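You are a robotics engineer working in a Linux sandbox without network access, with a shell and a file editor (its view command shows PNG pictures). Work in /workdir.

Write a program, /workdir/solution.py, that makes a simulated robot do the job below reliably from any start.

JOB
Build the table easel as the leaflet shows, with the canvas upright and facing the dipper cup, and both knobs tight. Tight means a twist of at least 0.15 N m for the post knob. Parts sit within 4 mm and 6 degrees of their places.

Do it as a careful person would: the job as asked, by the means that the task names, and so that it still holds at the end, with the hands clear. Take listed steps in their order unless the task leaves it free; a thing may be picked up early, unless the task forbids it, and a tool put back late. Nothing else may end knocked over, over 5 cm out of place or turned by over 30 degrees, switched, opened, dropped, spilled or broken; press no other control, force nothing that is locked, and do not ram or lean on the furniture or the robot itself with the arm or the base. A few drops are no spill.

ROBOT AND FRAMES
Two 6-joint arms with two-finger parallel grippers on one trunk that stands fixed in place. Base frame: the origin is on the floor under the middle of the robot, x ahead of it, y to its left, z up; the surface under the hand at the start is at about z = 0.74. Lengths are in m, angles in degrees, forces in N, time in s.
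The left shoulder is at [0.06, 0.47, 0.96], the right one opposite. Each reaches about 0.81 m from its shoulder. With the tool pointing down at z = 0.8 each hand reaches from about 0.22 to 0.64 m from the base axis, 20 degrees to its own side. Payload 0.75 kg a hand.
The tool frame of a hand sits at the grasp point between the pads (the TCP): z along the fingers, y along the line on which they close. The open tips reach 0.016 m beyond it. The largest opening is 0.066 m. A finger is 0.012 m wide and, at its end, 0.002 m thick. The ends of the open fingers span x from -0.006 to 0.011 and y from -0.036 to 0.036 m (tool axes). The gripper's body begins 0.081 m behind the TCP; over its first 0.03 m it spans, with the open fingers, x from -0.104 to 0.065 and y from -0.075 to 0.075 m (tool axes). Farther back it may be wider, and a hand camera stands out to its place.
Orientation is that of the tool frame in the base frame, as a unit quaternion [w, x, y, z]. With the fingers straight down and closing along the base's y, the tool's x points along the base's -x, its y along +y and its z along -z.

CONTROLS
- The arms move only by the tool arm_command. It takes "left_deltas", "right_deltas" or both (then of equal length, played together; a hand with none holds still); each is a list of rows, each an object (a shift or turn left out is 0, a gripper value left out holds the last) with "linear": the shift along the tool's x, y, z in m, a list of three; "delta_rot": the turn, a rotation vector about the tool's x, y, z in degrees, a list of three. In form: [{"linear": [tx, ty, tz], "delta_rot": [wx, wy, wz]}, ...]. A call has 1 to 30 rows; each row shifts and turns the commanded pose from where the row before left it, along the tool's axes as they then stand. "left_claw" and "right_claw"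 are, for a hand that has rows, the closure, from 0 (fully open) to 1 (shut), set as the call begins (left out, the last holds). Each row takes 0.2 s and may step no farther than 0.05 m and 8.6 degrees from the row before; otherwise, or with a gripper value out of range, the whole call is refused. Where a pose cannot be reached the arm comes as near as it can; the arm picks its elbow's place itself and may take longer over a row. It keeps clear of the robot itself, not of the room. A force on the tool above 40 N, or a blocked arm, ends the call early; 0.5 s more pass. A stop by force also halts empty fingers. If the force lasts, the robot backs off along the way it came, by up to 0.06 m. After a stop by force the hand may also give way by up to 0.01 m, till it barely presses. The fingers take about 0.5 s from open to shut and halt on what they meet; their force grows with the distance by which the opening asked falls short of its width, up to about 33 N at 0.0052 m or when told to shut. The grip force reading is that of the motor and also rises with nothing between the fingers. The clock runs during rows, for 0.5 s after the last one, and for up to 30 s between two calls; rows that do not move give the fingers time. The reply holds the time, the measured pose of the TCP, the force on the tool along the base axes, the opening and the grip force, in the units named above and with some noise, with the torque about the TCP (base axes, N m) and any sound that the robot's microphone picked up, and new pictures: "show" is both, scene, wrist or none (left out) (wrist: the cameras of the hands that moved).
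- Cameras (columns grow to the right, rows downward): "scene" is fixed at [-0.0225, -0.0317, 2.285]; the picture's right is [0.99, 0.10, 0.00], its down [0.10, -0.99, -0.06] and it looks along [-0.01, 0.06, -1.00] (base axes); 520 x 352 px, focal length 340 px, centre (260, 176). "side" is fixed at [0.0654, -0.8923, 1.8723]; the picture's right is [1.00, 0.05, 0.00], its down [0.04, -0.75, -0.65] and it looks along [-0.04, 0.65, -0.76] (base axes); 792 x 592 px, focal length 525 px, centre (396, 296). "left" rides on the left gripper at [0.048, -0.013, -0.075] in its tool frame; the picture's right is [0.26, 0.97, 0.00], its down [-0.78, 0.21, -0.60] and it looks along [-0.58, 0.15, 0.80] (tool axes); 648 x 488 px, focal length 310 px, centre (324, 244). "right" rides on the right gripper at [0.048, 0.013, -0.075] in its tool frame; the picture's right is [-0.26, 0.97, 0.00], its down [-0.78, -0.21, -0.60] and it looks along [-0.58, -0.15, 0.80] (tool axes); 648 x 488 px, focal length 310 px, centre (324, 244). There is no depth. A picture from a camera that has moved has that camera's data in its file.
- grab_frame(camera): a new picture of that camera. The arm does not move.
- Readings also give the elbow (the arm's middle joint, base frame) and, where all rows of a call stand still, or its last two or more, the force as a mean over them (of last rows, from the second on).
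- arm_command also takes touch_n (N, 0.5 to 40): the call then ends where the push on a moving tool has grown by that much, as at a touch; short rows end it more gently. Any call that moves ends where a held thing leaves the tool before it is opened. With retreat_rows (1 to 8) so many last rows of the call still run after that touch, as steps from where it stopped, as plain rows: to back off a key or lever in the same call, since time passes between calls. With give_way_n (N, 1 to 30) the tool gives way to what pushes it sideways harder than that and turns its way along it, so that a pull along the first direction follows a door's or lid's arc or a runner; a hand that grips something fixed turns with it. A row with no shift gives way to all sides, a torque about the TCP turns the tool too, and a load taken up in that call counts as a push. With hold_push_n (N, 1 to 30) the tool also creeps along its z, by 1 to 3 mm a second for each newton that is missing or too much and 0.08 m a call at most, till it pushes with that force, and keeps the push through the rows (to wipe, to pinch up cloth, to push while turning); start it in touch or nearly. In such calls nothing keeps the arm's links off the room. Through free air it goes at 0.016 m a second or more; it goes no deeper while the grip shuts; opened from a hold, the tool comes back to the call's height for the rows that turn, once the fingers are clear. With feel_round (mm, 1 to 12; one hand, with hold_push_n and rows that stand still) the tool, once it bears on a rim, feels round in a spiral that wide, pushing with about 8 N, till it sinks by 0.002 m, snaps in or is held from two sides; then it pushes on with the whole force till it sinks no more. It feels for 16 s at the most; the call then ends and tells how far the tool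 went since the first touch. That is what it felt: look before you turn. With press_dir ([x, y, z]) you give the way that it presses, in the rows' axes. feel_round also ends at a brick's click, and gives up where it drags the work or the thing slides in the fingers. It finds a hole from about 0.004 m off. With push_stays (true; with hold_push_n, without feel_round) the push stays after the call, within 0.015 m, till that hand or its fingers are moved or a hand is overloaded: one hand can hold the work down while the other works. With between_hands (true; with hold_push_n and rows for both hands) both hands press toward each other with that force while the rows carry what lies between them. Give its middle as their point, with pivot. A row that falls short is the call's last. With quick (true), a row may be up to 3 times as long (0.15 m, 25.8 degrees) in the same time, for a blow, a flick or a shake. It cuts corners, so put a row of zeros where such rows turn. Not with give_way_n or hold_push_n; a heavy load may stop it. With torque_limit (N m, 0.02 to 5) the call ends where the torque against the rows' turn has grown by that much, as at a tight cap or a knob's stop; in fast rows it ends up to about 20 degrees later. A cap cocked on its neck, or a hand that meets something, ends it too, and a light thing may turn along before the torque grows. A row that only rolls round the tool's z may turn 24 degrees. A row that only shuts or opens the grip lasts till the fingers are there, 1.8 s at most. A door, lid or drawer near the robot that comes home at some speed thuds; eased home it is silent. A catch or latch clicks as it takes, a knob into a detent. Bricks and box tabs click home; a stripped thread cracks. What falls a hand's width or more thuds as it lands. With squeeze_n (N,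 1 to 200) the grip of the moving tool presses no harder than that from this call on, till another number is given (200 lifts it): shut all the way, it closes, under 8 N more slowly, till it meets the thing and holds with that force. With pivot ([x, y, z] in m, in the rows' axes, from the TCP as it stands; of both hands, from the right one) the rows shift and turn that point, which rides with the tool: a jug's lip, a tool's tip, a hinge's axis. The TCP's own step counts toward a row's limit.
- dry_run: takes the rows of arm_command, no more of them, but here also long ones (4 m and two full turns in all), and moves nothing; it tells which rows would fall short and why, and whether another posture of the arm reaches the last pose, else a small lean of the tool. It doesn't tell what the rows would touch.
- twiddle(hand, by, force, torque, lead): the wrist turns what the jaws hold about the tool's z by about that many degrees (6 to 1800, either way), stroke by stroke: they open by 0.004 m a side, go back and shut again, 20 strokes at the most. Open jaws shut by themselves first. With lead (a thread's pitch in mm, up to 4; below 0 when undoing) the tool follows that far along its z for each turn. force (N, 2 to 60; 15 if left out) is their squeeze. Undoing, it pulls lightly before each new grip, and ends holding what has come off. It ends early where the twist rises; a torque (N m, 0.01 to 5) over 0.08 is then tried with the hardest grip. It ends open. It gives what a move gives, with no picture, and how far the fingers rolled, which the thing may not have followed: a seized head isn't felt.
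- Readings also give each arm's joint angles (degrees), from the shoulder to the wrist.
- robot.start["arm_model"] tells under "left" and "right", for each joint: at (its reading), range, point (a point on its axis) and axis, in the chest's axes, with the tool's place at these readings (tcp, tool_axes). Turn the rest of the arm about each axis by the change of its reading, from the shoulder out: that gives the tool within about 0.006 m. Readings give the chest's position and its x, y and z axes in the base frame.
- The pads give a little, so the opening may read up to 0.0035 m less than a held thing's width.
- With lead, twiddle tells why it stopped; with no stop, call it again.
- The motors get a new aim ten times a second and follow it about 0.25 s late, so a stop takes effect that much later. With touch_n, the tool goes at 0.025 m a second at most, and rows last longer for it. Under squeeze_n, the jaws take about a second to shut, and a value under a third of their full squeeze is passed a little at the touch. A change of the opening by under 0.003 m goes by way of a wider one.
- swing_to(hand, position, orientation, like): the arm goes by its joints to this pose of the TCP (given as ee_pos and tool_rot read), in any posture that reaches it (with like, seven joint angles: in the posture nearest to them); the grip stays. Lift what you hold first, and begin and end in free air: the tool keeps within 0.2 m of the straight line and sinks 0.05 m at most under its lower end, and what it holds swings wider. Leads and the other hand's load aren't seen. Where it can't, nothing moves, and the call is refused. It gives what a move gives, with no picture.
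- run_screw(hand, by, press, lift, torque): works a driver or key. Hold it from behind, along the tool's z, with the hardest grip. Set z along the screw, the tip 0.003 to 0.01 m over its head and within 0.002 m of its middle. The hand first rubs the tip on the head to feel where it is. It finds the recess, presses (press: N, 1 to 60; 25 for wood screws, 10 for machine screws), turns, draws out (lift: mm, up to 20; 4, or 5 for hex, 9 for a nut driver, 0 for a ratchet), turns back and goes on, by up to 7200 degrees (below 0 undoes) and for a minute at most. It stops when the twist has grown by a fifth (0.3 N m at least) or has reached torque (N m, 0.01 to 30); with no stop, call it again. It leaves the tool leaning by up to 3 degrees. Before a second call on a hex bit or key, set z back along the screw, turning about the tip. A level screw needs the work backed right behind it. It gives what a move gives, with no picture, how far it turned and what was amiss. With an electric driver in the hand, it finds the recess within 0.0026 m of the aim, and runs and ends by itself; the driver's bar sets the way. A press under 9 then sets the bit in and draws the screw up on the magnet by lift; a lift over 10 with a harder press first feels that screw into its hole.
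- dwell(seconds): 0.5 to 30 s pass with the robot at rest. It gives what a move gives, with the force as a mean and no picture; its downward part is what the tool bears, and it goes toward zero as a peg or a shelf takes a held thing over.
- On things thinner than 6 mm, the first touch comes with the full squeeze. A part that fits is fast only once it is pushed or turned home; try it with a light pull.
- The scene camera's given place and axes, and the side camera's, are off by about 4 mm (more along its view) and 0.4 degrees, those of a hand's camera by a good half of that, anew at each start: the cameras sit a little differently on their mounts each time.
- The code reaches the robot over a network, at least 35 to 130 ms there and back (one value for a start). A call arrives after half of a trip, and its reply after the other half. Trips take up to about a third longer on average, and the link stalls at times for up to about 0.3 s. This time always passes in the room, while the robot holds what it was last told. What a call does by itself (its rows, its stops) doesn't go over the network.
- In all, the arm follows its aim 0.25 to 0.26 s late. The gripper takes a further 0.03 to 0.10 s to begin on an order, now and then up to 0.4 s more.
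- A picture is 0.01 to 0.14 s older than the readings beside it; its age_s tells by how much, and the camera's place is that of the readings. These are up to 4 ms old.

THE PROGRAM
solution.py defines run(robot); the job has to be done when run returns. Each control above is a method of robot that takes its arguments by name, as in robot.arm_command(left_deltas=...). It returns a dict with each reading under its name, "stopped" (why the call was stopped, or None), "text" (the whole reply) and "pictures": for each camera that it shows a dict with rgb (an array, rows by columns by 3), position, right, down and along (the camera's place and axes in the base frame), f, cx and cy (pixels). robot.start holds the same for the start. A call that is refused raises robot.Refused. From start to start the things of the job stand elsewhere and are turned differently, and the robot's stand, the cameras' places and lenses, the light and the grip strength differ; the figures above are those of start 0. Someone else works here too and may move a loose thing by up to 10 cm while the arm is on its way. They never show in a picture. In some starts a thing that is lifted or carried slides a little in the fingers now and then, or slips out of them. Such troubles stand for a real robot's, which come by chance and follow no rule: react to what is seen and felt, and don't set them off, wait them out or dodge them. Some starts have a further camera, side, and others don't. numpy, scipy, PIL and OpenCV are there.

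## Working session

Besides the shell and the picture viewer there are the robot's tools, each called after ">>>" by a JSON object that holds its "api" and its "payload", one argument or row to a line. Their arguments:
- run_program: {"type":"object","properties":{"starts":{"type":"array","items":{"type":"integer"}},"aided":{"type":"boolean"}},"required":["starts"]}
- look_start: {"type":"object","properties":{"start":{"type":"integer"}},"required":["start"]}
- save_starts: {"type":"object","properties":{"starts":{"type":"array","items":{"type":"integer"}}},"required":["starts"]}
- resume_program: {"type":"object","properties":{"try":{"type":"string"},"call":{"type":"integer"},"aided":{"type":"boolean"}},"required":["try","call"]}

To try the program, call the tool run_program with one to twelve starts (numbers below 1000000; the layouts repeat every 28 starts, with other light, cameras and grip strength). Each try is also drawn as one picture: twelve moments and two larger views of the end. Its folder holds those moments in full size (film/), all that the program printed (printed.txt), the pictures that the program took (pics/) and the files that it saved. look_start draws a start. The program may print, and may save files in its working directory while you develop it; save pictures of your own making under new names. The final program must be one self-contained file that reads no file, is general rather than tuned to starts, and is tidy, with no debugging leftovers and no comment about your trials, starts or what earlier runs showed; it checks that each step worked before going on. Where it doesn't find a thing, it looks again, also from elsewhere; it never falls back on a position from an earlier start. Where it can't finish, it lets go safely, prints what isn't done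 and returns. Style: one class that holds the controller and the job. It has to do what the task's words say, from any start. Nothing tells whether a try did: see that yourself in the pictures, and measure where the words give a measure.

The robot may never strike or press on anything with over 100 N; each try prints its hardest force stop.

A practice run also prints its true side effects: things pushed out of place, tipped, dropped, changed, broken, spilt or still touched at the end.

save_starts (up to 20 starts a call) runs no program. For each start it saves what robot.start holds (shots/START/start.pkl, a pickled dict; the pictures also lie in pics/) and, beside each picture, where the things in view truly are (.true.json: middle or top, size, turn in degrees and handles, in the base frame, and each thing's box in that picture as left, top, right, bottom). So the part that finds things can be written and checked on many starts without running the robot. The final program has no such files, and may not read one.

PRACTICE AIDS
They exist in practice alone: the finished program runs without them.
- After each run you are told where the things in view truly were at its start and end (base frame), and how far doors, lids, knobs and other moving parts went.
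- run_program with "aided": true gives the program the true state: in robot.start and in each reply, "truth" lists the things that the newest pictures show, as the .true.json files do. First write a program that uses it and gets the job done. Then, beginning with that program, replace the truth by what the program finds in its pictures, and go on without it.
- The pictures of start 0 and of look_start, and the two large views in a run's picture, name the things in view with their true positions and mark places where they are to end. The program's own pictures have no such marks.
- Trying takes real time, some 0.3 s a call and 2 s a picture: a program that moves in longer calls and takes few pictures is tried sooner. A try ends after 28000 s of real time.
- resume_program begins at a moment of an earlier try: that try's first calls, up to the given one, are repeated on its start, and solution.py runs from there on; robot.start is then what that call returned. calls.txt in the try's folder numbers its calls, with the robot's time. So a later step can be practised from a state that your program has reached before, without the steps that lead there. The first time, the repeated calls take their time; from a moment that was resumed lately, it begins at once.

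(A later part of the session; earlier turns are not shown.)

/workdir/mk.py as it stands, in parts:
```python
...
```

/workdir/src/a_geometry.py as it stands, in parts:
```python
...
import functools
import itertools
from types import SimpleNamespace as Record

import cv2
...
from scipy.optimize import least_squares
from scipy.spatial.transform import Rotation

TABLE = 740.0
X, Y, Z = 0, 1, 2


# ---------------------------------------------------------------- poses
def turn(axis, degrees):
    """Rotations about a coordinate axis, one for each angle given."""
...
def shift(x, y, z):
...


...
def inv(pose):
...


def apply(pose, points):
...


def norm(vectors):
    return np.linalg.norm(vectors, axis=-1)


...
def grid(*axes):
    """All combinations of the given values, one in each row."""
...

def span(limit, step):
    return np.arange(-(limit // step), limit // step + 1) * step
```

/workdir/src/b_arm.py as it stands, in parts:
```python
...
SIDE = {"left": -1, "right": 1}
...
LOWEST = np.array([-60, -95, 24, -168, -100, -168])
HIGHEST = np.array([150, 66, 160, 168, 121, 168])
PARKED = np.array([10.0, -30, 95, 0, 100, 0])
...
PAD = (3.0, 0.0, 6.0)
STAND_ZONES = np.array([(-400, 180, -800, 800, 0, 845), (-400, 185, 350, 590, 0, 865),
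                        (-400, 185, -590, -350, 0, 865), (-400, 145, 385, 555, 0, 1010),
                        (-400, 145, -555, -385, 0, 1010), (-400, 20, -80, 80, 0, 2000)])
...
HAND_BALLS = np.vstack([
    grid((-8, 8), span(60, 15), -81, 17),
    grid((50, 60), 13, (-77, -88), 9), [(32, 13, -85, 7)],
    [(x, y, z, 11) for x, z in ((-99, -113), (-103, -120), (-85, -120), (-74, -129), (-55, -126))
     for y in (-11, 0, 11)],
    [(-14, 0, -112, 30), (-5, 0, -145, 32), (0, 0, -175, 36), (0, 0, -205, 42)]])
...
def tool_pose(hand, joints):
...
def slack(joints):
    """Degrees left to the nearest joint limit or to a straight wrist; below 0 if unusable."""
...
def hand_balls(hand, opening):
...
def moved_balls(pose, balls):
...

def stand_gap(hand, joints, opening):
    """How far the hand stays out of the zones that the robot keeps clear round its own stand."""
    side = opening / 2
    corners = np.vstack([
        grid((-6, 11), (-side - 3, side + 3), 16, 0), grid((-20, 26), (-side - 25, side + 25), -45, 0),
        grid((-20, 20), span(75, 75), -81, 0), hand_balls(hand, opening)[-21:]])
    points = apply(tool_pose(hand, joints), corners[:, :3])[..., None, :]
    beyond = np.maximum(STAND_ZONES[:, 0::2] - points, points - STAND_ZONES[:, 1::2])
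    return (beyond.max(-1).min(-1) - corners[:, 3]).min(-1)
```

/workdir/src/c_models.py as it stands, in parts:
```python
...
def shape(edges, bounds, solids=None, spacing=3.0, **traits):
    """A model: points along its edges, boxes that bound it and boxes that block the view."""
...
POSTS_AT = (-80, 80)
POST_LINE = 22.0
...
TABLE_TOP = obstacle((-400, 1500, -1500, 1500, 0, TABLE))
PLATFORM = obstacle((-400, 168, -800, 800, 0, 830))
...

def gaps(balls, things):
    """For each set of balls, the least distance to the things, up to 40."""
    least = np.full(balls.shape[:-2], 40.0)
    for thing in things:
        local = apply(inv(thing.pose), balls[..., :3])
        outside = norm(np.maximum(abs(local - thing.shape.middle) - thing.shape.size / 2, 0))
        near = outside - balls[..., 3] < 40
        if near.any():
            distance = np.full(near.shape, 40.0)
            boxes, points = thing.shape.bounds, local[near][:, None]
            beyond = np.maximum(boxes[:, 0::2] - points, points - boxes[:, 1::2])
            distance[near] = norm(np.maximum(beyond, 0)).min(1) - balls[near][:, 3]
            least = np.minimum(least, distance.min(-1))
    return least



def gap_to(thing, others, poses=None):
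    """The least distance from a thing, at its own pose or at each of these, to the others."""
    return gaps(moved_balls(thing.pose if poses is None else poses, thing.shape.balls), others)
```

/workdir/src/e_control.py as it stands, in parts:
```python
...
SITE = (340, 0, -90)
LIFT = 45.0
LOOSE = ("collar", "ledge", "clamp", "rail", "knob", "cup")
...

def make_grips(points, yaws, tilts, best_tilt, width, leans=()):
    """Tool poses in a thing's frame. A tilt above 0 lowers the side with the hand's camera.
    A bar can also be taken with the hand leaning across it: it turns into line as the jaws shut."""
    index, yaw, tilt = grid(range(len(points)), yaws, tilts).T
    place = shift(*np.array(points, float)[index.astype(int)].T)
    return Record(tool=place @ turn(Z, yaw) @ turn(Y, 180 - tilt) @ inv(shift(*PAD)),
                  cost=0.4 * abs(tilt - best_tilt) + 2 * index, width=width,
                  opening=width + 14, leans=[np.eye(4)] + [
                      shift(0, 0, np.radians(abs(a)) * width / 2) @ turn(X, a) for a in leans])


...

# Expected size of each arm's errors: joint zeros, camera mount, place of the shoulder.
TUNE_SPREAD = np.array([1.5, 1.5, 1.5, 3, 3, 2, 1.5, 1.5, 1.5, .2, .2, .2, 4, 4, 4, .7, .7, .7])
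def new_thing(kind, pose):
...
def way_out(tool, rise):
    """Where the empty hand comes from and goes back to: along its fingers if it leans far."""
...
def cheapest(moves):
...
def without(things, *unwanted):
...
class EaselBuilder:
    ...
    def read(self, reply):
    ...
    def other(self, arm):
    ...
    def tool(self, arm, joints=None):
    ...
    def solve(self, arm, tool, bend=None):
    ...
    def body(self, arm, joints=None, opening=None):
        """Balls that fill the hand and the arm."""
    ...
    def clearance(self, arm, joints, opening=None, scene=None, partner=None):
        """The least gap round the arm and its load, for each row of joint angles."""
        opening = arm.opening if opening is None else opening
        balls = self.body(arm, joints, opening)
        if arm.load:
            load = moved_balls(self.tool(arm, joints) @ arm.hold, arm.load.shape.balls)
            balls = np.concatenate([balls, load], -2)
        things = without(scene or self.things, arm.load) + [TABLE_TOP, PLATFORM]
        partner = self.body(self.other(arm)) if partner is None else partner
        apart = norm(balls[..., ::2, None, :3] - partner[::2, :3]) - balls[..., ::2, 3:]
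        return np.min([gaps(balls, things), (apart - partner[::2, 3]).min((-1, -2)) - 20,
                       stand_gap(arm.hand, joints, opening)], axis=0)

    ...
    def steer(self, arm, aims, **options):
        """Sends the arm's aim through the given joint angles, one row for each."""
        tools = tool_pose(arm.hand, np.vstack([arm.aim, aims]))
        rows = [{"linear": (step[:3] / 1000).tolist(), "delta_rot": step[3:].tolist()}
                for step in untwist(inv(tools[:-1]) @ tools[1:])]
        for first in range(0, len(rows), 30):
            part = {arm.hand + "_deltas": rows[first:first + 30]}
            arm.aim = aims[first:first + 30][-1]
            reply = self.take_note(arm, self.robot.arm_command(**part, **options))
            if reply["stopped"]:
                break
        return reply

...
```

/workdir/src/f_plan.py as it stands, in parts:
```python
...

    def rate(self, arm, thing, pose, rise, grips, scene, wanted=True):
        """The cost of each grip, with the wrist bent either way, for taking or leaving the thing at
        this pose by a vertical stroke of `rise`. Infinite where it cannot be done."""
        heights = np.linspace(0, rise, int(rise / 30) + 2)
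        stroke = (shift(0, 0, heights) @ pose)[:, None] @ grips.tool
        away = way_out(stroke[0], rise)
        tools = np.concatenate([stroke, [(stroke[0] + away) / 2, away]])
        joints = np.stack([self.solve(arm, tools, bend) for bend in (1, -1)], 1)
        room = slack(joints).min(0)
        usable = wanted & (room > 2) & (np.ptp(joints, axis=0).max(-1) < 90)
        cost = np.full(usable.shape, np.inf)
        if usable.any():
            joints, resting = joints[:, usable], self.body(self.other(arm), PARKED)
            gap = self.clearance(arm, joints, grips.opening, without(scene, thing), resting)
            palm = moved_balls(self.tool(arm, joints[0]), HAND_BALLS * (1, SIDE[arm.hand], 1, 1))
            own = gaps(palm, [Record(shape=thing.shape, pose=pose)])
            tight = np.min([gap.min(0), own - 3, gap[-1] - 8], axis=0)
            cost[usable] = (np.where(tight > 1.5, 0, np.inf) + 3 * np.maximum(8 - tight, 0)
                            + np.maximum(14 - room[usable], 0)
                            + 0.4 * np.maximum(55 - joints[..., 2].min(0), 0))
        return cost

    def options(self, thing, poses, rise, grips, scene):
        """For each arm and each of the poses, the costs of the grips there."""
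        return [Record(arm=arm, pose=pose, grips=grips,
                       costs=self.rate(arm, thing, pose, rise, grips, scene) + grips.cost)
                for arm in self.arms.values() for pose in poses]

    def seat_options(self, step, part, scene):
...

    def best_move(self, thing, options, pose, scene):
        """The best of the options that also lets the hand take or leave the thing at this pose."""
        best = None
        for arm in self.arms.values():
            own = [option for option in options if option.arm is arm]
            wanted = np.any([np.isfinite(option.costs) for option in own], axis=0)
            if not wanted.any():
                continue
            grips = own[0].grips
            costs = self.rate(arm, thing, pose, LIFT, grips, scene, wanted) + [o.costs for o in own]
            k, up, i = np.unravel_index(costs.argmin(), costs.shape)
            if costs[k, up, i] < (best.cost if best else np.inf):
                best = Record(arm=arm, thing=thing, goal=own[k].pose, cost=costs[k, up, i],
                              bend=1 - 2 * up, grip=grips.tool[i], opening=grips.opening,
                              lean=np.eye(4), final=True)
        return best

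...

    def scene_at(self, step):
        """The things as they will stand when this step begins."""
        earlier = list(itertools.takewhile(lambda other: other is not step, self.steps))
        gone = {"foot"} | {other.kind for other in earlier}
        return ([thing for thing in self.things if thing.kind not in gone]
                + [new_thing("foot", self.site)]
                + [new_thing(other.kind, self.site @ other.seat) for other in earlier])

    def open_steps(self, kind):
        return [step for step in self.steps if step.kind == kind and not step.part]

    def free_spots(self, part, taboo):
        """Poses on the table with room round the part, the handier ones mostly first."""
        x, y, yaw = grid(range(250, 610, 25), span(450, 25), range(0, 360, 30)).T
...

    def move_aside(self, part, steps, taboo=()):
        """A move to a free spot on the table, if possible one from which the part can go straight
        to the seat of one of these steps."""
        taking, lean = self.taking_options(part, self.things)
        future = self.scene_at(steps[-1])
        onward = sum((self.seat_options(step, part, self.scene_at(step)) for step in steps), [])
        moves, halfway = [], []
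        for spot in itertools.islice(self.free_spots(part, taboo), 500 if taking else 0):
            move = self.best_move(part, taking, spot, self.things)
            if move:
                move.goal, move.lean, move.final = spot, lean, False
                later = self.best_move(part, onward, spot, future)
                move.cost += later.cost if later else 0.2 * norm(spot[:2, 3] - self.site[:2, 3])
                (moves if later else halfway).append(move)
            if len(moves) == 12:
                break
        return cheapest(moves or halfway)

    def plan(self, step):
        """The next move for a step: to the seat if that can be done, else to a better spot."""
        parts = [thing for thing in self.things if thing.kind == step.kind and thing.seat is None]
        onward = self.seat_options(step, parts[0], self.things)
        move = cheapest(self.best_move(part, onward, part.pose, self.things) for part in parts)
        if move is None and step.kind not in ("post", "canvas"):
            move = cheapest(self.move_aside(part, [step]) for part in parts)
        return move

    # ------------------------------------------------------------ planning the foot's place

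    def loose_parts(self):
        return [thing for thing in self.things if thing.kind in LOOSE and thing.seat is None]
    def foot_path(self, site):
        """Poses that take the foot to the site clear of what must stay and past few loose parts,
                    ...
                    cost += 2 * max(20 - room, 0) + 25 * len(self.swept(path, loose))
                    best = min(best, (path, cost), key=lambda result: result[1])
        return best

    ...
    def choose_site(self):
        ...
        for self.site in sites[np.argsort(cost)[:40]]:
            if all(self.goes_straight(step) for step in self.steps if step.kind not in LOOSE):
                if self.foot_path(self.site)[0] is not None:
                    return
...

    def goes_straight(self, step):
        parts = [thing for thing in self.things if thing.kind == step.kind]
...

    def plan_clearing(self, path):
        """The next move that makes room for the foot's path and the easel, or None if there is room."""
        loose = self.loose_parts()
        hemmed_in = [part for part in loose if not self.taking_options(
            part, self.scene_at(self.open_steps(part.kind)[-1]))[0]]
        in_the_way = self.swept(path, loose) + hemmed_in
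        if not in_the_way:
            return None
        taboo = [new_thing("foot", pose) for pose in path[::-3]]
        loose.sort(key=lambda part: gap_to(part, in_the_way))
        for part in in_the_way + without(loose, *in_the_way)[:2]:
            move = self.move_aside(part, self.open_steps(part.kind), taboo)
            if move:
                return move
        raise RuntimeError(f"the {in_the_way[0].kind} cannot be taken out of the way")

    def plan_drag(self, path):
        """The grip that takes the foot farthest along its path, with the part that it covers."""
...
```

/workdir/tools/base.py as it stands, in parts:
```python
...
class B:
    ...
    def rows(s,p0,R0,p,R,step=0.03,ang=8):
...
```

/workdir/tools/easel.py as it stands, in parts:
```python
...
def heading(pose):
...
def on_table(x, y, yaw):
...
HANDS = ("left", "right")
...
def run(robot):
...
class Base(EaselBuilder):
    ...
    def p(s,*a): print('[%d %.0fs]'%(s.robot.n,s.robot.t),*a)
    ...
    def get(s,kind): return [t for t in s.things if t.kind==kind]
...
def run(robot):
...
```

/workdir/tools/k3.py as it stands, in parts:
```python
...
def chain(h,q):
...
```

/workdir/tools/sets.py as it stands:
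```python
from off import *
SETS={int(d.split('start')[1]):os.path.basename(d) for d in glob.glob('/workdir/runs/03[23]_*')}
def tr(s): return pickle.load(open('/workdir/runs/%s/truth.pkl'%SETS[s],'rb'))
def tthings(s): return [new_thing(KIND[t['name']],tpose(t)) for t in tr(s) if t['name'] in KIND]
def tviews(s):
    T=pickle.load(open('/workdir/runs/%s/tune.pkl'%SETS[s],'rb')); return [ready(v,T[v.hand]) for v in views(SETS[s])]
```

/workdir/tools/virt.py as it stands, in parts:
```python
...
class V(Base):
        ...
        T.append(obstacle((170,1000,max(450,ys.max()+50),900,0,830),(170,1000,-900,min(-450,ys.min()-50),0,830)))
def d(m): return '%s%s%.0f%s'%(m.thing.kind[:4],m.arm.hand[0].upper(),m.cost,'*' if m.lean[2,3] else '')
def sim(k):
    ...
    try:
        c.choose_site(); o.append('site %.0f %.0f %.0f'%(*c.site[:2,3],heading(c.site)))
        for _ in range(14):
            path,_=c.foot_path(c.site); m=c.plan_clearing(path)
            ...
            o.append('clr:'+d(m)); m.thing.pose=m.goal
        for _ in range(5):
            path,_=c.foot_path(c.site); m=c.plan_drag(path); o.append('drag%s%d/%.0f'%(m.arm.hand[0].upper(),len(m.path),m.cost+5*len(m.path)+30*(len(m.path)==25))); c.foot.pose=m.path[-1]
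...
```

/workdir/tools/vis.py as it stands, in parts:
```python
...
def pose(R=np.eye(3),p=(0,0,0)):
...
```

```bash
cd /workdir; python3 - <<'E'
import re
def sub(f,a,b,n=1):
    s=open(f).read(); assert s.count(a)>=1,(f,a); open(f,'w').write(s.replace(a,b))
sub('src/b_arm.py','HIGHEST = np.array([150, 66,','HIGHEST = np.array([150, 69,')
s=open('src/e_control.py').read()
a=s.index('def make_grips'); b=s.index('# Expected size')
s=s[:a]+'''def make_grips(points, yaws, tilts, best_tilt, width, leans=(), skews=()):
    """Tool poses in a thing's frame, for points given as (x, y, z, cost). A tilt above 0 lowers the
    side with the hand's camera. A light thing can also be taken with the hand leaning across it
    or turned askew: it comes into line as the jaws shut."""
    index, yaw, tilt = grid(range(len(points)), yaws, tilts).T
    x, y, z, cost = np.array(points, float)[index.astype(int)].T
    slants = [shift(0, 0, np.radians(abs(a)) * width / 2) @ turn(X, a) for a in leans]
    return Record(tool=shift(x, y, z) @ turn(Z, yaw) @ turn(Y, 180 - tilt) @ inv(shift(*PAD)),
                  cost=cost + 0.4 * abs(tilt - best_tilt), width=width, opening=width + 14,
                  slants=[np.eye(4), *slants, *turn(Z, skews)])


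TWO_WAYS, FOUR_WAYS, ALL_WAYS = (0, 180), range(0, 360, 90), range(0, 360, 15)
ALONG_BAR = [(x, 0, 13.5, 0.8 * abs(x)) for x in (0, 30, -30, 60, -60)]
GRIPS = {
    "foot": make_grips([(x, POST_LINE + y, 32, abs(y) / 3) for y in (0, -12, 12) for x in POSTS_AT],
                       (90, 270), span(40, 10), 0, 36),
    "post": make_grips([(0, 0, 60, 0), (0, 0, 75, 2)], FOUR_WAYS, range(45, 86, 5), 55, 14),
    "collar": make_grips([(0, 0, 15, 0)], FOUR_WAYS, range(-60, 71, 2), 50, 26,
                         skews=(12, -12, 24, -24)),
    "ledge": make_grips(ALONG_BAR + [(x, 0, 13.5, 2) for x in (5, -5)], TWO_WAYS,
                        np.r_[span(26, 2), -50:-29:5, 30:51:5], 18, 48, leans=(8, -8)),
    "canvas": make_grips([(0, 0, 78, 0)], TWO_WAYS, span(50, 5), 15, 16),
    "clamp": make_grips(ALONG_BAR, TWO_WAYS, span(50, 5), 15, 28, leans=(8, -8, 14, -14)),
    "rail": make_grips(ALONG_BAR, TWO_WAYS, span(50, 5), 15, 24, leans=(9, -9, 16, -16)),
    "knob": make_grips([(0, 0, 15, 0)], ALL_WAYS, span(50, 10), 0, 26),
    "cup": make_grips([(0, 0, 22, 0)], ALL_WAYS, span(50, 10), 0, 38),
}
SCREWING = make_grips([(-PAD[0], 0, 14, 0)], (0,), (0,), 0, 26)
SCREWING.tool, SCREWING.cost = turn(Z, ALL_WAYS) @ SCREWING.tool, np.zeros(len(ALL_WAYS))

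'''+s[b:]
open('src/e_control.py','w').write(s)
s=open('src/f_plan.py').read()
a=s.index('    def rate'); b=s.index('    def options')
s=s[:a]+'''    def rate(self, arm, thing, pose, rise, grips, scene, wanted=True):
        """The cost of each wanted grip, with the wrist bent either way, for taking or leaving the
        thing at this pose by a vertical stroke of `rise`. Infinite where it cannot be done."""
        cost = np.full((2, len(grips.tool)), np.inf)
        up, index = np.nonzero(np.broadcast_to(wanted, cost.shape))
        heights = np.linspace(0, rise, int(rise / 30) + 2)
        stroke = (shift(0, 0, heights) @ pose)[:, None] @ grips.tool[index]
        away = way_out(stroke[0], rise)
        joints = self.solve(arm, np.concatenate([stroke, [(stroke[0] + away) / 2, away]]), 1 - 2 * up)
        room = slack(joints).min(0)
        usable = (room > 2) & (np.ptp(joints, axis=0).max(-1) < 90)
        if usable.any():
            joints, resting = joints[:, usable], self.body(self.other(arm), PARKED)
            gap = self.clearance(arm, joints, grips.opening, without(scene, thing), resting)
            palm = moved_balls(self.tool(arm, joints[0]), HAND_BALLS * (1, SIDE[arm.hand], 1, 1))
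            own = gaps(palm, [Record(shape=thing.shape, pose=pose)])
            tight = np.min([gap.min(0), own - 3, gap[-1] - 8], axis=0)
            cost[up[usable], index[usable]] = (
                np.where(tight > 1.5, 0, np.inf) + 3 * np.maximum(8 - tight, 0)
                + np.maximum(14 - room[usable], 0) + 0.4 * np.maximum(55 - joints[..., 2].min(0), 0))
        return cost

'''+s[b:]
a=s.index('    def best_move'); b=s.index('    def scene_at')
s=s[:a]+'''    def best_move(self, thing, options, pose, scene, few=False):
        """The best of the options, or of a few of the better ones, that also lets the hand take or
        leave the thing at this pose."""
        best = None
        for arm in self.arms.values():
            own = [option for option in options if option.arm is arm]
            if not own:
                continue
            grips, costs = own[0].grips, np.array([option.costs for option in own])
            promise = costs.min(0) + self.random.uniform(0, 30, costs.shape[1:])
            wanted = promise < (np.sort(promise, axis=None)[24] if few else np.inf)
            costs += self.rate(arm, thing, pose, LIFT, grips, scene, wanted)
            k, up, i = np.unravel_index(costs.argmin(), costs.shape)
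            if costs[k, up, i] < (best.cost if best else np.inf):
                best = Record(arm=arm, thing=thing, goal=own[k].pose, cost=costs[k, up, i],
                              bend=1 - 2 * up, grip=grips.tool[i], opening=grips.opening,
                              slant=np.eye(4), final=True)
        return best

    def taking_options(self, part, scene):
        """The ways to take a part from where it lies, with no more slant than need be."""
        grips, best = GRIPS[part.kind], (np.inf, [], None)
        for rank, slant in enumerate(grips.slants):
            if best[0] > 20 + 4 * rank:
                options = self.options(part, [part.pose @ slant], LIFT, grips, scene)
                cost = min((option.costs.min() for option in options), default=np.inf)
                best = min(best, (cost + (rank and 16 + 4 * rank), options, slant), key=first)
        return best[1:]

'''+s[b:]
s=s.replace('''        """For each arm and each of the poses, the costs of the grips there."""
        return [Record(arm=arm, pose=pose, grips=grips,
                       costs=self.rate(arm, thing, pose, rise, grips, scene) + grips.cost)
                for arm in self.arms.values() for pose in poses]
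''','''        """For each arm and each of the poses that it can serve, the costs of the grips there."""
        options = [Record(arm=arm, pose=pose, grips=grips,
                          costs=self.rate(arm, thing, pose, rise, grips, scene) + grips.cost)
                   for arm in self.arms.values() for pose in poses]
        return [option for option in options if np.isfinite(option.costs).any()]
''')
a=s.index('    def move_aside'); b=s.index('    # ------------------------------------------------------------ planning the foot')
s=s[:a]+'''    def move_aside(self, part, steps, taboo=()):
        """A move to a free spot on the table, if possible one from which the part can go straight
        to the seat of one of these steps."""
        taking, slant = self.taking_options(part, self.things)
        if not taking:
            return None
        future = self.scene_at(steps[-1])
        onward = sum((self.seat_options(step, part, self.scene_at(step)) for step in steps), [])
        moves, halfway = [], []
        for spot in itertools.islice(self.free_spots(part, taboo), 600):
            move = self.best_move(part, taking, spot, self.things, few=True)
            if move:
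                move.goal, move.slant, move.final = spot, slant, False
                later = self.best_move(part, onward, spot, future, few=True)
                move.cost += later.cost if later else 200 + norm(spot[:2, 3] - self.site[:2, 3]) / 2
                (moves if later else halfway).append(move)
            if len(moves) == 10:
                break
        return cheapest(moves + halfway)

    def plan(self, step):
        """The next move for a step: to the seat if that can be done, else to a better spot."""
        parts = [thing for thing in self.things if thing.kind == step.kind and thing.seat is None]
        onward = self.seat_options(step, parts[0], self.things)
        move = cheapest(self.best_move(part, onward, part.pose, self.things) for part in parts)
        if move is None and step.kind in LOOSE:
            move = cheapest(self.move_aside(part, [step]) for part in parts)
        return move

'''+s[b:]
a=s.index('    def plan_clearing'); b=s.index('    def plan_drag')
s=s[:a]+'''    def plan_clearing(self, path):
        """The next move that makes room for the foot's path and the easel; None if there is room."""
        loose = self.loose_parts()
        swept = self.swept(path, loose)
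        hemmed_in = (part for part in loose if not self.taking_options(
            part, self.scene_at(self.open_steps(part.kind)[-1]))[0])
        taboo = [new_thing("foot", pose) for pose in path[::-3]]
        for part in itertools.chain(swept, hemmed_in):
            move = self.move_aside(part, self.open_steps(part.kind), taboo)
            if move:
                return move
        if swept:
            raise RuntimeError(f"the {swept[0].kind} cannot be taken out of the foot's way")
        return None

'''+s[b:]
s=s.replace('lean=np.eye(4)','slant=np.eye(4)').replace('key=lambda result: result[1]','key=second')
open('src/f_plan.py','w').write(s)
sub('src/a_geometry.py','import itertools\n','import itertools\nimport operator\n')
sub('src/a_geometry.py','X, Y, Z = 0, 1, 2\n','X, Y, Z = 0, 1, 2\nfirst, second = operator.itemgetter(0), operator.itemgetter(1)\n')
sub('src/e_control.py','''        for first in range(0, len(rows), 30):
            part = {arm.hand + "_deltas": rows[first:first + 30]}
            arm.aim = aims[first:first + 30][-1]''','''        for i in range(0, len(rows), 30):
            part = {arm.hand + "_deltas": rows[i:i + 30]}
            arm.aim = aims[i:i + 30][-1]''')
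sub('tools/virt.py',"'*' if m.lean[2,3] else ''","'' if np.allclose(m.slant,np.eye(4)) else '*'")
E
./mk.py; export OMP_NUM_THREADS=1 OPENBLAS_NUM_THREADS=1; (timeout 500 ./py tools/virt.py 0 2 4 6 8 10 12 14 16 18 20 22 24 26 > /tmp/v0.txt 2>&1 &  timeout 500 ./py tools/virt.py 1 3 5 7 9 11 13 15 17 19 21 23 25 27 > /tmp/v1.txt 2>&1; wait); cat /tmp/v0.txt /tmp/v1.txt
```

```text
0 site 340 0 -90 clr:ledgL56 clr:clamR46 clr:railR52 dragR13/11 dragR25/0 postL0 postL0 collL22 collL56 ledgL26 canvR17 clamR16 railR16 rel:knobR75 knobL31 knobR12 cupL26 72s
2 site 340 0 -90 dragL25/0 postL4 postL4 collL11 collL25 ledgL28 canvR17 clamR16 railR16 rel:knobL52 knobL13 rel:knobR42 knobR13 cupL26 47s
4 site 340 0 -90 clr:knobR30 dragL25/0 postL0 postL0 collL14 rel:collL55 collL31 rel:ledgL58 ledgL26 canvR17 clamR16 rel:railR53* railR16 rel:knobL64 knobL12 knobR14 cupL26 77s
6 site 340 0 -105 clr:collR32 clr:cupL26 dragR25/4 postL0 postL0 rel:collR36 collL18 FAIL collar 62s
8 site 340 0 -90 clr:ledgL56 clr:railR46 dragR25/4 postL0 postL0 collL11 rel:collL52 collR13 ledgL26 canvR22 clamR16 railR16 rel:knobR75 knobL31 rel:knobR60 knobR12 cupL26 80s
10 site 340 0 -90 clr:collR41 clr:ledgL61 clr:cupL26 clr:knobR30 dragR25/1 postL0 postL0 collL17 collR22 ledgL26 canvR17 clamR16 railR16 rel:knobL60 knobL12 knobR12 cupL26 93s
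12 site 340 0 -90 clr:clamR46 clr:cupR30 clr:knobL30 dragL25/11 postL0 postL0 collL21 collL40 rel:ledgL61* ledgL26 canvR17 clamR16 FAIL rail 52s
1 site 340 0 -90 clr:clamR46 clr:railR46 clr:cupL26 dragL25/0 postL0 postL0 collL15 rel:collL53 collL25 ledgL26 canvR17 clamR16 railR16 rel:knobL52 knobL12 knobR12 cupL26 79s
3 site 340 0 -90 clr:collL26 clr:railR46 clr:cupR26 clr:knobR30 dragL25/15 postL0 postL0 collL11 collL25 ledgL26 canvR26 clamR16 railR16 rel:knobL60 knobL12 rel:knobR48 knobR13 cupR26 74s
5 site 340 0 -90 clr:clamR46 clr:knobR30 dragR25/0 postL0 postL6 collL11 rel:collL45* collR13 ledgL26 canvR17 clamR16 railR16 rel:knobR59 knobL12 knobR12 cupL26 71s
7 site 340 0 -90 clr:railR50* clr:knobL30 dragR25/0 postL0 postL0 collL11 rel:collL51* collR16 rel:ledgR320 rel:ledgL67 ledgL26 canvR17 clamR16 railR16 knobL12 knobR17 cupL26 70s
9 site 340 0 -90 clr:collL32 clr:railR46 clr:cupR26 clr:knobL30 dragL25/12 postL0 postL0 collL11 collL37 ledgL32 canvR17 clamR16 railR16 knobL12 knobR18 cupR26 59s
11 site 340 0 -90 clr:ledgL87* clr:cupR26 dragR25/0 postL0 postL0 collL70 rel:collL43 collR11 ledgL26 canvR17 clamR27 FAIL rail 56s
13 site 340 0 -90 clr:cupL26 clr:knobL30 dragL19/29 dragL25/0 postL0 postL0 collL11 collL25 rel:ledgL61 ledgL26 canvR17 clamR21 rel:railR53* railR16 knobL12 rel:knobR55 knobR12 cupL26 60s
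```

```bash
cd /workdir; export OMP_NUM_THREADS=1 OPENBLAS_NUM_THREADS=1; cat > /tmp/prof.py <<'E'
from virt import *
import cProfile,pstats
cProfile.run('sim(0)','/tmp/p.out'); pstats.Stats('/tmp/p.out').sort_stats('cumtime').print_stats(32)
E
./py /tmp/prof.py | cut -c1-150 | tail -42
```

```text
Mon Dec 21 22:21:32 2026    /tmp/p.out

         4494134 function calls (4492774 primitive calls) in 71.328 seconds

   Ordered by: cumulative time
   List reduced from 238 to 32 due to restriction <32>

   ncalls  tottime  percall  cumtime  percall filename:lineno(function)
        1    0.000    0.000   71.328   71.328 {built-in method builtins.exec}
        1    0.000    0.000   71.328   71.328 <string>:1(<module>)
        1    0.001    0.001   71.328   71.328 /workdir/tools/virt.py:14(sim)
     2442    0.454    0.000   66.468    0.027 /workdir/tools/easel.py:1024(rate)
     1217    8.918    0.007   60.191    0.049 /workdir/tools/easel.py:798(clearance)
       12    0.000    0.000   47.777    3.981 /workdir/tools/easel.py:1128(plan)
        5    0.022    0.004   39.001    7.800 /workdir/tools/easel.py:1108(move_aside)
     4864   13.441    0.003   33.154    0.007 /workdir/tools/easel.py:371(gaps)
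       33    0.003    0.000   32.089    0.972 /workdir/tools/easel.py:1046(options)
     2148    0.166    0.000   30.644    0.014 /workdir/tools/easel.py:1058(best_move)
  306/300    0.001    0.000   30.105    0.100 {built-in method builtins.min}
    20/18    0.000    0.000   30.104    1.672 /workdir/tools/easel.py:738(cheapest)
        3    0.000    0.000   28.800    9.600 /workdir/tools/easel.py:1134(<genexpr>)
    47673    0.187    0.000   25.054    0.001 /workdir/tools/easel.py:65(norm)
       20    0.000    0.000   23.388    1.169 /workdir/tools/easel.py:1053(seat_options)
   130029   23.182    0.000   23.182    0.000 {method 'reduce' of 'numpy.ufunc' objects}
        4    0.000    0.000   14.540    3.635 /workdir/tools/easel.py:1190(plan_clearing)
       13    0.000    0.000    8.703    0.669 /workdir/tools/easel.py:1077(taking_options)
    39918    6.043    0.000    6.212    0.000 /workdir/tools/easel.py:61(apply)
     1217    1.845    0.002    6.130    0.005 /workdir/tools/easel.py:194(stand_gap)
        1    0.000    0.000    4.327    4.327 /workdir/tools/easel.py:1194(<genexpr>)
        2    0.010    0.005    4.111    2.055 /workdir/tools/easel.py:1205(plan_drag)
     2430    0.011    0.000    4.096    0.002 /workdir/tools/easel.py:388(gap_to)
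        5    0.000    0.000    4.028    0.806 {built-in method builtins.sum}
       10    0.000    0.000    4.028    0.403 /workdir/tools/easel.py:1115(<genexpr>)
     2434    0.131    0.000    3.338    0.001 /workdir/tools/easel.py:788(body)
        7    0.030    0.004    3.013    0.430 /workdir/tools/easel.py:1142(foot_path)
     4868    0.966    0.000    2.736    0.001 /workdir/tools/easel.py:127(links)
        1    0.000    0.000    2.618    2.618 /workdir/tools/easel.py:1170(choose_site)
     3739    0.009    0.000    2.496    0.001 {method 'max' of 'numpy.ndarray' objects}
```

```bash
cd /workdir; python3 - <<'E'
def sub(f,a,b,n=1):
    s=open(f).read(); assert s.count(a)>=1,(f,a); open(f,'w').write(s.replace(a,b))
sub('src/a_geometry.py','''    return np.linalg.norm(vectors, axis=-1)''','''    return np.sqrt(np.einsum("...i,...i", vectors, vectors))''')
sub('src/a_geometry.py','from scipy.spatial.transform','from scipy.spatial.distance import cdist\nfrom scipy.spatial.transform')
s=open('src/b_arm.py').read()
a=s.index('\n\n\ndef stand_gap')
s=s[:a].rstrip()+'''


def stand_gap(hand, joints, opening):
    """How far the hand stays out of the zones that the robot keeps clear round its own stand."""
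    side = opening / 2
    corners = np.vstack([
        grid((-6, 11), (-side - 3, side + 3), 16, 0), grid((-20, 26), (-side - 25, side + 25), -45, 0),
        grid((-20, 20), span(75, 75), -81, 0), hand_balls(hand, opening)[-21:]])
    points = apply(tool_pose(hand, joints), corners[:, :3])
    beyond = beyond_boxes(points.reshape(-1, 3).T, STAND_ZONES).max(0).min(0)
    return (beyond.reshape(points.shape[:-1]) - corners[:, 3]).min(-1)


'''
open('src/b_arm.py','w').write(s)
sub('src/a_geometry.py','''def span(limit, step):
    return np.arange(-(limit // step), limit // step + 1) * step
''','''def span(limit, step):
    return np.arange(-(limit // step), limit // step + 1) * step


def beyond_boxes(columns, boxes):
    """By axis, box and point: how far points, given as columns, lie outside the boxes."""
    low, high = boxes.T[0::2, :, None], boxes.T[1::2, :, None]
    return np.maximum(low - columns[:, None], columns[:, None] - high)
''')
s=open('src/c_models.py').read()
a=s.index('def gaps'); b=s.index('def gap_to')
s=s[:a]+'''def gaps(balls, things):
    """For each set of balls, the least distance to the things, up to 40."""
    columns = np.ascontiguousarray(balls.reshape(-1, 4).T)
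    centres, radii = columns[:3], columns[3]
    least = np.full(len(radii), 40.0)
    for thing in things:
        axes, model = thing.pose[:3, :3], thing.shape
        middle, reach = axes @ model.middle + thing.pose[:3, 3], abs(axes) @ model.size / 2 + 40
        near = np.arange(len(radii))
        for axis in (Z, Y, X):
            near = near[abs(centres[axis, near] - middle[axis]) - radii[near] < reach[axis]]
        if len(near):
            local = axes.T @ (centres[:, near] - thing.pose[:3, 3:])
            squares = (np.maximum(beyond_boxes(local, model.bounds), 0) ** 2).sum(0).min(0)
            least[near] = np.minimum(least[near], np.sqrt(squares) - radii[near])
    return least.reshape(balls.shape[:-1]).min(-1)


def gaps_between(balls, others):
    """For each set of balls, the least distance to the other balls."""
    apart = (cdist(others[:, :3], balls[..., :3].reshape(-1, 3)) - others[:, 3:]).min(0)
    return (apart.reshape(balls.shape[:-1]) - balls[..., 3]).min(-1)


'''+s[b:].rstrip()+'\n\n\n'
open('src/c_models.py','w').write(s)
sub('src/e_control.py','''        apart = norm(balls[..., ::2, None, :3] - partner[::2, :3]) - balls[..., ::2, 3:]
        return np.min([gaps(balls, things), (apart - partner[::2, 3]).min((-1, -2)) - 20,
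''','''        return np.min([gaps(balls, things), gaps_between(balls[..., ::2, :], partner[::2]) - 20,
''')
for f in ('src/d_vision.py','src/d_xsearch.py'):
    s=open(f).read().rstrip()+'\n\n\n'; open(f,'w').write(s)
E
./mk.py; export OMP_NUM_THREADS=1 OPENBLAS_NUM_THREADS=1;  ./py /tmp/prof.py | cut -c1-150 | tail -42 | head -30
```

```text
Mon Dec 21 22:26:03 2026    /tmp/p.out

         5800616 function calls (5799248 primitive calls) in 32.178 seconds

   Ordered by: cumulative time
   List reduced from 256 to 32 due to restriction <32>

   ncalls  tottime  percall  cumtime  percall filename:lineno(function)
        1    0.000    0.000   32.178   32.178 {built-in method builtins.exec}
        1    0.000    0.000   32.178   32.178 <string>:1(<module>)
        1    0.001    0.001   32.178   32.178 /workdir/tools/virt.py:14(sim)
     4414    0.637    0.000   30.009    0.007 /workdir/tools/easel.py:1041(rate)
       13    0.000    0.000   25.871    1.990 /workdir/tools/easel.py:1145(plan)
        7    0.032    0.005   23.875    3.411 /workdir/tools/easel.py:1125(move_aside)
  314/302    0.001    0.000   21.950    0.073 {built-in method builtins.min}
    24/20    0.000    0.000   21.949    1.097 /workdir/tools/easel.py:756(cheapest)
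     4092    0.260    0.000   21.877    0.005 /workdir/tools/easel.py:1075(best_move)
        6    0.001    0.000   21.593    3.599 /workdir/tools/easel.py:1151(<genexpr>)
     2095    0.055    0.000   20.756    0.010 /workdir/tools/easel.py:816(clearance)
     6635    7.449    0.001    9.508    0.001 /workdir/tools/easel.py:378(gaps)
       38    0.004    0.000    7.368    0.194 /workdir/tools/easel.py:1063(options)
     2095    0.079    0.000    6.108    0.003 /workdir/tools/easel.py:199(stand_gap)
       23    0.000    0.000    5.276    0.229 /workdir/tools/easel.py:1070(seat_options)
     4190    0.172    0.000    4.787    0.001 /workdir/tools/easel.py:806(body)
   105205    4.040    0.000    4.040    0.000 {method 'reduce' of 'numpy.ufunc' objects}
     8380    1.315    0.000    3.929    0.000 /workdir/tools/easel.py:134(links)
    79915    0.675    0.000    3.567    0.000 /workdir/tools/easel.py:36(shift)
        4    0.000    0.000    3.315    0.829 /workdir/tools/easel.py:1207(plan_clearing)
     2095    0.874    0.000    3.239    0.002 /workdir/tools/easel.py:396(gaps_between)
     6589    0.011    0.000    3.073    0.000 {method 'max' of 'numpy.ndarray' objects}
```

```bash
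cd /workdir; python3 - <<'E'
s=open('src/f_plan.py').read()
a=s.index('    def open_steps'); b=s.index('    def free_spots')
s=s[:a]+'''    def candidates(self, step):
        """The parts that are left for a step, first the one that lies on the side of its seat."""
        parts = [thing for thing in self.things if thing.kind == step.kind and thing.seat is None]
        return sorted(parts, key=lambda part: part.pose[1, 3] * step.seat[0, 3])

'''+s[b:]
a=s.index('    def move_aside'); b=s.index('    # ------------------------------------------------------------ planning the foot')
s=s[:a]+'''    def move_aside(self, part, step, taboo=()):
        """A move to a free spot on the table: one from which the part can go straight to the seat of
        this step, or else one that is halfway there."""
        taking, slant = self.taking_options(part, self.things)
        future, moves = self.scene_at(step), []
        onward = self.seat_options(step, part, future)
        for spot in itertools.islice(self.free_spots(part, taboo), 600 if taking else 0):
            move = self.best_move(part, taking, spot, self.things, few=True)
            if move:
                later = self.best_move(part, onward, spot, future, few=True)
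                move.goal, move.slant, move.final, move.halfway = spot, slant, False, not later
                move.cost += later.cost if later else 200 + norm(spot[:2, 3] - self.site[:2, 3]) / 2
                moves.append(move)
                if sum(not other.halfway for other in moves) == 10:
                    break
        return cheapest(moves)

    def straight_move(self, step, parts, scene):
        onward = self.seat_options(step, parts[0], scene)
        return cheapest(self.best_move(part, onward, part.pose, scene) for part in parts)

    def plan(self, step):
        """The next move for a step: to the seat if that can be done, else to a better spot."""
        parts = self.candidates(step)
        if step.kind not in LOOSE:
            return self.straight_move(step, parts, self.things)
        moves = itertools.chain((self.straight_move(step, [part], self.things) for part in parts),
                                (self.move_aside(part, step) for part in parts))
        return next(filter(None, moves), None)

'''+s[b:]
a=s.index('    def goes_straight'); b=s.index('    def plan_drag')
s=s[:a]+'''    def plan_clearing(self, step, path):
        """A move that takes the part for a step out of the foot's way, or to a spot from which it can
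        go straight to its seat. None if there is no need or no way yet."""
        part = self.candidates(step)[0]
        swept = self.swept(path, [part])
        if not swept and self.straight_move(step, [part], self.scene_at(step)):
            return None
        move = self.move_aside(part, step, [new_thing("foot", pose) for pose in path[::-3]])
        return move if move and (swept or not move.halfway) else None

'''+s[b:]
s=s.replace('''            if all(self.goes_straight(step) for step in self.steps if step.kind not in LOOSE):
''','''            if all(self.straight_move(step, self.candidates(step), self.scene_at(step))
                   for step in self.steps if step.kind not in LOOSE):
''')
open('src/f_plan.py','w').write(s)
s=open('tools/virt.py').read()
a=s.index('        for _ in range(14)'); b=s.index('        for _ in range(5)')
s=s[:a]+'''        for rnd in range(4):
            path,_=c.foot_path(c.site)
            if rnd and not c.swept(path,c.loose_parts()): break
            for st in c.steps:
                if st.kind in LOOSE and c.candidates(st):
                    m=c.plan_clearing(st,path)
                    if m: o.append('clr:'+d(m)); m.thing.pose=m.goal
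        else: o.append('FAIL clear')
'''+s[b:]
open('tools/virt.py','w').write(s)
E
./mk.py; cat > va <<'E'
#!/bin/bash
export OMP_NUM_THREADS=1 OPENBLAS_NUM_THREADS=1
echo "$@" | tr ' ' '\n' | timeout 560 xargs -P2 -n1 /workdir/py /workdir/tools/virt.py 2>&1 | sort -n
E
chmod +x va; ./va $(seq 0 27)
```

```text
0 site 340 0 -90 clr:ledgL56 clr:clamR46 clr:railR52 clr:knobL60 dragR12/21 dragR25/0 postL0 postL0 collL22 collL56 ledgL26 canvR17 clamR16 railR16 knobL12 knobR12 cupL26 16s
1 site 340 0 -90 clr:collL54 clr:clamR46 clr:railR46 clr:knobL52 clr:cupL26 dragL25/0 postL0 postL0 collL15 collL26 ledgL26 canvR17 clamR16 railR16 knobL12 knobR12 cupL26 15s
2 site 340 0 -90 clr:knobL50 clr:knobR47 dragL25/0 postL4 postL4 collL11 collL25 ledgL28 canvR17 clamR16 railR16 knobL12 knobR13 cupL26 14s
3 site 340 0 -90 clr:collL40 clr:railR46 clr:knobL41 clr:cupR26 dragL25/15 postL0 postL0 collL11 collL33 ledgL26 canvR26 clamR16 railR16 knobL12 rel:knobR49 knobR13 cupR26 14s
4 site 340 0 -90 clr:collL65 clr:ledgL57 clr:railR53* clr:knobL30 dragL25/0 postL0 postL0 collL14 collL28 ledgL26 canvR17 clamR16 railR16 knobL12 knobR14 cupL26 19s
5 site 340 0 -90 clr:collL59 clr:clamR46 clr:knobL30 dragR25/0 postL0 postL6 collL11 collL25 ledgL26 canvR17 clamR16 railR16 knobL12 knobR12 cupL26 17s
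6 site 340 0 -105 clr:collR32 clr:knobR45 clr:cupL26 dragR25/4 postL0 postL0 rel:collR34 collL18 FAIL collar 29s
7 site 340 0 -90 clr:railR50* clr:knobL30 dragR25/0 postL0 postL0 collL11 rel:collL54* collR19 rel:ledgR320 rel:ledgL67 ledgL26 canvR17 clamR16 railR16 knobL12 knobR17 cupL26 25s
8 site 340 0 -90 clr:collL64* clr:ledgL56 clr:railR46 clr:knobR64 dragR25/4 postL0 postL0 collL14 collL27 ledgL26 canvR22 clamR16 railR16 knobL12 knobR21 cupL26 16s
9 site 340 0 -90 clr:collL42 clr:railR46 clr:knobL30 clr:cupR26 dragL25/12 postL0 postL0 collL21 collL25 ledgL32 canvR17 clamR16 railR16 knobL12 knobR18 cupR26 12s
10 site 340 0 -90 clr:collR29 clr:ledgL61 clr:knobL45 clr:cupR26 dragR25/1 postL0 postL0 collL17 collR11 ledgL26 canvR17 clamR16 railR16 knobL12 knobR12 cupR26 16s
11 site 340 0 -90 clr:collL59 clr:ledgL87* clr:cupR26 dragR25/0 postL0 postL0 collL12 collL37 ledgL26 canvR17 clamR27 FAIL rail 21s
12 site 340 0 -90 clr:ledgL60* clr:clamR46 clr:knobL30 clr:cupR30 dragL25/11 postL0 postL0 collL24 collL37 ledgL26 canvR17 clamR16 FAIL rail 13s
13 site 340 0 -90 clr:ledgL62 clr:railR53* clr:knobL30 clr:cupR28 clr:clamR48 clr:knobR55 dragL22/24 dragL25/0 postL0 postL0 collL21 collL25 ledgL26 canvR17 clamR16 railR16 knobL12 knobR12 cupR26 20s
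14 site 340 0 -90 clr:railL46 clr:knobL58 clr:cupR26 dragL25/0 postL5 postL6 collL11 collL26 ledgL30 canvR17 clamR21 railL16 knobL12 knobR13 cupR26 13s
15 site 340 0 -90 clr:collL61 clr:collL40 clr:ledgL59 clr:railR77* dragR25/0 postL0 postL0 collL11 collL25 ledgL26 canvR17 clamR16 railR16 knobL13 knobR12 cupL26 16s
16 site 340 0 -90 clr:collL44 clr:knobL31 clr:knobR30 clr:cupL26 dragL25/16 postL0 postL0 collL22 collL40 ledgL26 canvR19 clamR16 railR16 knobL12 knobR12 cupL26 14s
17 site 340 0 -90 clr:collL34 clr:collR47 clr:ledgL60* clr:knobL30 clr:cupR26 dragR25/28 postL0 postL0 collL21 collR11 ledgL26 canvR17 clamR23 railR16 knobL12 knobR12 cupR26 18s
18 site 340 0 -90 clr:clamR46 clr:railR53* clr:knobL57 dragL25/0 postL0 postL0 collL20 collL25 ledgL26 canvR17 clamR16 railR16 knobL13 knobR12 cupL26 21s
19 site 340 0 -105 clr:collL43 clr:clamR45 clr:knobL31 clr:cupL26 dragL25/0 postL0 postL0 collL19 collR29 ledgL27 canvR19 clamR15 FAIL rail 22s
20 site 340 0 -90 clr:collL40 clr:railR68* clr:knobL30 dragL25/0 postL0 postL2 collL15 collL25 ledgL26 canvR25 FAIL clamp 13s
21 site 340 0 -90 clr:collL34 clr:railR52* dragL25/4 postL0 postL0 collL11 collL31 ledgL29 canvR17 clamR16 railR16 rel:knobR70 knobL20 knobR12 cupL26 24s
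22 site 340 0 -90 clr:clamR48 clr:railR46 clr:knobR57 dragL25/18 postL0 postL6 collL11 collL34 ledgL26 canvR17 clamR16 railR16 rel:knobR293 rel:knobR64 knobL13 FAIL knob 25s
23 site 340 0 -90 clr:clamL46 clr:railR48 clr:knobL51 dragL25/0 postL0 postL0 collL22 collL25 ledgL26 canvR17 clamL16 railR16 knobL12 knobR12 cupL26 19s
24 site 340 0 -90 clr:collL26 clr:collL56* clr:cupR26 dragL12/4 dragR25/4 postL0 postL0 collL11 collL25 ledgL37 canvR17 clamR16 railR16 rel:knobR285 rel:knobR60 knobL12 knobR12 cupR26 26s
25 site 340 0 -90 clr:collL49 clr:railR47 clr:knobL49 clr:cupL26 dragL25/0 postL0 postL0 collL72 collL37 ledgL31 canvR17 clamR16 railR16 knobL12 knobR12 cupL26 12s
26 site 340 0 -90 clr:railR46 clr:knobR49 clr:cupL26 dragR25/32 postL10 postL10 collL11 collL25 ledgL26 canvR17 clamR16 railR16 knobL12 knobR12 cupL26 16s
27 site 340 0 -90 clr:collL49 clr:knobL59 clr:cupR26 dragL25/0 postL0 postL8 collL19 collL25 ledgL26 canvR17 clamR16 railR16 knobL12 knobR12 cupR26 13s
```

```bash
cd /workdir; cat > /tmp/dn.py <<'E'
from virt import *
def why(k,kind,pick,hands=HANDS,n=6):
    c=V(k); c.site=on_table(*SITE); part=pick(c.get(kind)); print('==',k,kind,part.pose[:3,3],heading(part.pose))
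    st=[s for s in c.steps if s.kind==kind][-1]; scene=without(c.scene_at(st),part); g=GRIPS[kind]; R=[]
    for h in hands:
      arm=c.arms[h]
      for r,sl in enumerate(g.slants):
        for bend in (1,-1):
            T=part.pose@sl@g.tool; J=c.solve(arm,np.array([T,shift(0,0,LIFT)@T,way_out(T,LIFT)]),bend); S=slack(J).min(0); ok=S>-.99
            if not ok.any(): continue
            b=c.body(arm,J[:,ok],g.opening); names=[t.kind for t in scene]+['table','platform','stand']
            G=np.array([gaps(b,[t]).min(0) for t in scene+[TABLE_TOP,PLATFORM]]+[stand_gap(h,J[:,ok],g.opening).min(0)])
            for j,i in enumerate(np.where(ok)[0]):
                o=np.argsort(G[:,j])[:2]
                R.append((min(S[i]-2,G[o[0],j]-1.5),h,r,bend,'x %.0f tilt %.0f'%((g.tool[i]@shift(*PAD))[0,3],np.degrees(np.arcsin(-g.tool[i][2,0]))),J[0,i].round(0),'slack %.1f'%S[i],[(names[a],round(float(G[a,j]),1)) for a in o]))
    for r in sorted(R,key=lambda r:-r[0])[:n]: print('  %.1f'%r[0],*r[1:])
far=lambda L:max(L,key=lambda t:t.pose[0,3])
if __name__=='__main__':
  for k in (11,12,19): why(k,'rail',far,n=4)
  why(20,'clamp',far); why(6,'collar',far); why(22,'knob',far)
E
./py /tmp/dn.py; ls runs | head -30
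```

```text
== 11 rail [ 207. -297.  740.] -91.0
  -0.7 right 4 1 x -60 tilt 0 [ 48.  21. 130.  18.  41. 123.] slack 26.9 [('table', 0.8), ('stand', 3.1)]
  -0.7 right 4 -1 x -60 tilt 0 [  48.   21.  130. -162.  -41.  -57.] slack 3.9 [('table', 0.8), ('stand', 3.1)]
  -0.7 right 4 1 x 0 tilt 0 [ 40.  18. 138.  17.  38. -64.] slack 21.9 [('table', 0.8), ('stand', 2.1)]
  -0.7 right 4 1 x -30 tilt 0 [ 45.  20. 134.  18.  39. -60.] slack 25.4 [('table', 0.8), ('stand', 2.6)]
== 12 rail [ 192. -243.  740.] 98.0
  -5.5 right 3 1 x -60 tilt -15 [ 30.  16. 145.  38.  34.  80.] slack 15.1 [('stand', -4.0), ('table', 0.4)]
  -5.5 right 3 -1 x -60 tilt -15 [  30.   16.  145. -142.  -34. -100.] slack 15.1 [('stand', -4.0), ('table', 0.4)]
  -5.5 right 3 1 x -60 tilt 15 [ 31.  16. 144.  38.  34. -99.] slack 15.6 [('stand', -4.0), ('table', 0.4)]
  -5.5 right 3 -1 x -60 tilt 15 [  31.   16.  144. -142.  -34.   81.] slack 15.6 [('stand', -4.0), ('table', 0.4)]
== 19 rail [209. -60. 740.] -88.0
  -0.7 left 4 1 x 0 tilt 0 [ 68.  60.  51.  16.  76. -24.] slack 9.2 [('table', 0.8), ('stand', 3.7)]
  -0.7 left 4 1 x 0 tilt 0 [ 68.  58.  54.  16.  74. 155.] slack 10.7 [('table', 0.8), ('stand', 3.7)]
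  -0.7 left 4 1 x -60 tilt 0 [ 66.  47.  77.  17.  63. 150.] slack 16.8 [('table', 0.8), ('stand', 1.6)]
  -0.7 left 4 -1 x 0 tilt 0 [  68.   60.   51. -164.  -76.  156.] slack 3.3 [('table', 0.8), ('stand', 3.7)]
== 20 clamp [641.  59. 740.] 87.0
== 6 collar [643. -25. 740.] 1.0
  -2.3 right 3 1 x 0 tilt 58 [ 41.  69.  49. -72.  14.  80.] slack -0.3 [('table', 1.6), ('post', 33.5)]
  -2.3 right 3 -1 x 0 tilt 58 [  41.   69.   49.  108.  -14. -100.] slack -0.3 [('table', 1.6), ('post', 33.5)]
  -2.5 right 3 1 x 0 tilt 56 [ 41.  70.  47. -59.  15.  67.] slack -0.5 [('table', 5.2), ('post', 35.0)]
  -2.5 right 3 -1 x 0 tilt 56 [  41.   70.   47.  121.  -15. -113.] slack -0.5 [('table', 5.2), ('post', 35.0)]
  -2.9 right 3 1 x 0 tilt 54 [ 41.  70.  45. -48.  17.  56.] slack -0.9 [('table', 5.9), ('post', 36.5)]
  -2.9 right 3 -1 x 0 tilt 54 [  41.   70.   45.  132.  -17. -124.] slack -0.9 [('table', 5.9), ('post', 36.5)]
== 22 knob [665.  88. 740.] -171.0
  -0.0 left 0 1 x 0 tilt -50 [ 27.  67.  50.  51.  24. 116.] slack 2.0 [('table', 2.4), ('holder', 14.7)]
  -0.0 left 0 -1 x 0 tilt -50 [  27.   67.   50. -129.  -24.  -64.] slack 2.0 [('table', 2.4), ('holder', 14.7)]
  -0.3 left 0 1 x 0 tilt 50 [ 27.  67.  48.  48.  24. -62.] slack 1.7 [('table', 5.6), ('holder', 13.2)]
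  -0.3 left 0 -1 x 0 tilt 50 [  27.   67.   48. -132.  -24.  118.] slack 1.7 [('table', 5.6), ('holder', 13.2)]
  -1.9 left 0 1 x 0 tilt -40 [  35.   69.   41.  -17.   32. -155.] slack 0.1 [('table', 4.9), ('holder', 37.6)]
  -1.9 left 0 -1 x 0 tilt -40 [ 35.  69.  41. 163. -32.  25.] slack 0.1 [('table', 4.9), ('holder', 37.6)]
003_start0
004_start11
005_start9
006_start2
007_start2
008_start2
009_start2
010_start2
011_start2
012_start2
013_start2
014_start2
015_start2
016_start2
017_start2
018_start2
019_start2
020_start2
021_start2
022_start2
023_start2
024_start2
025_start2
026_start2
027_start2
028_start2
029_start2
030_start2
031_start2
032_start0
```

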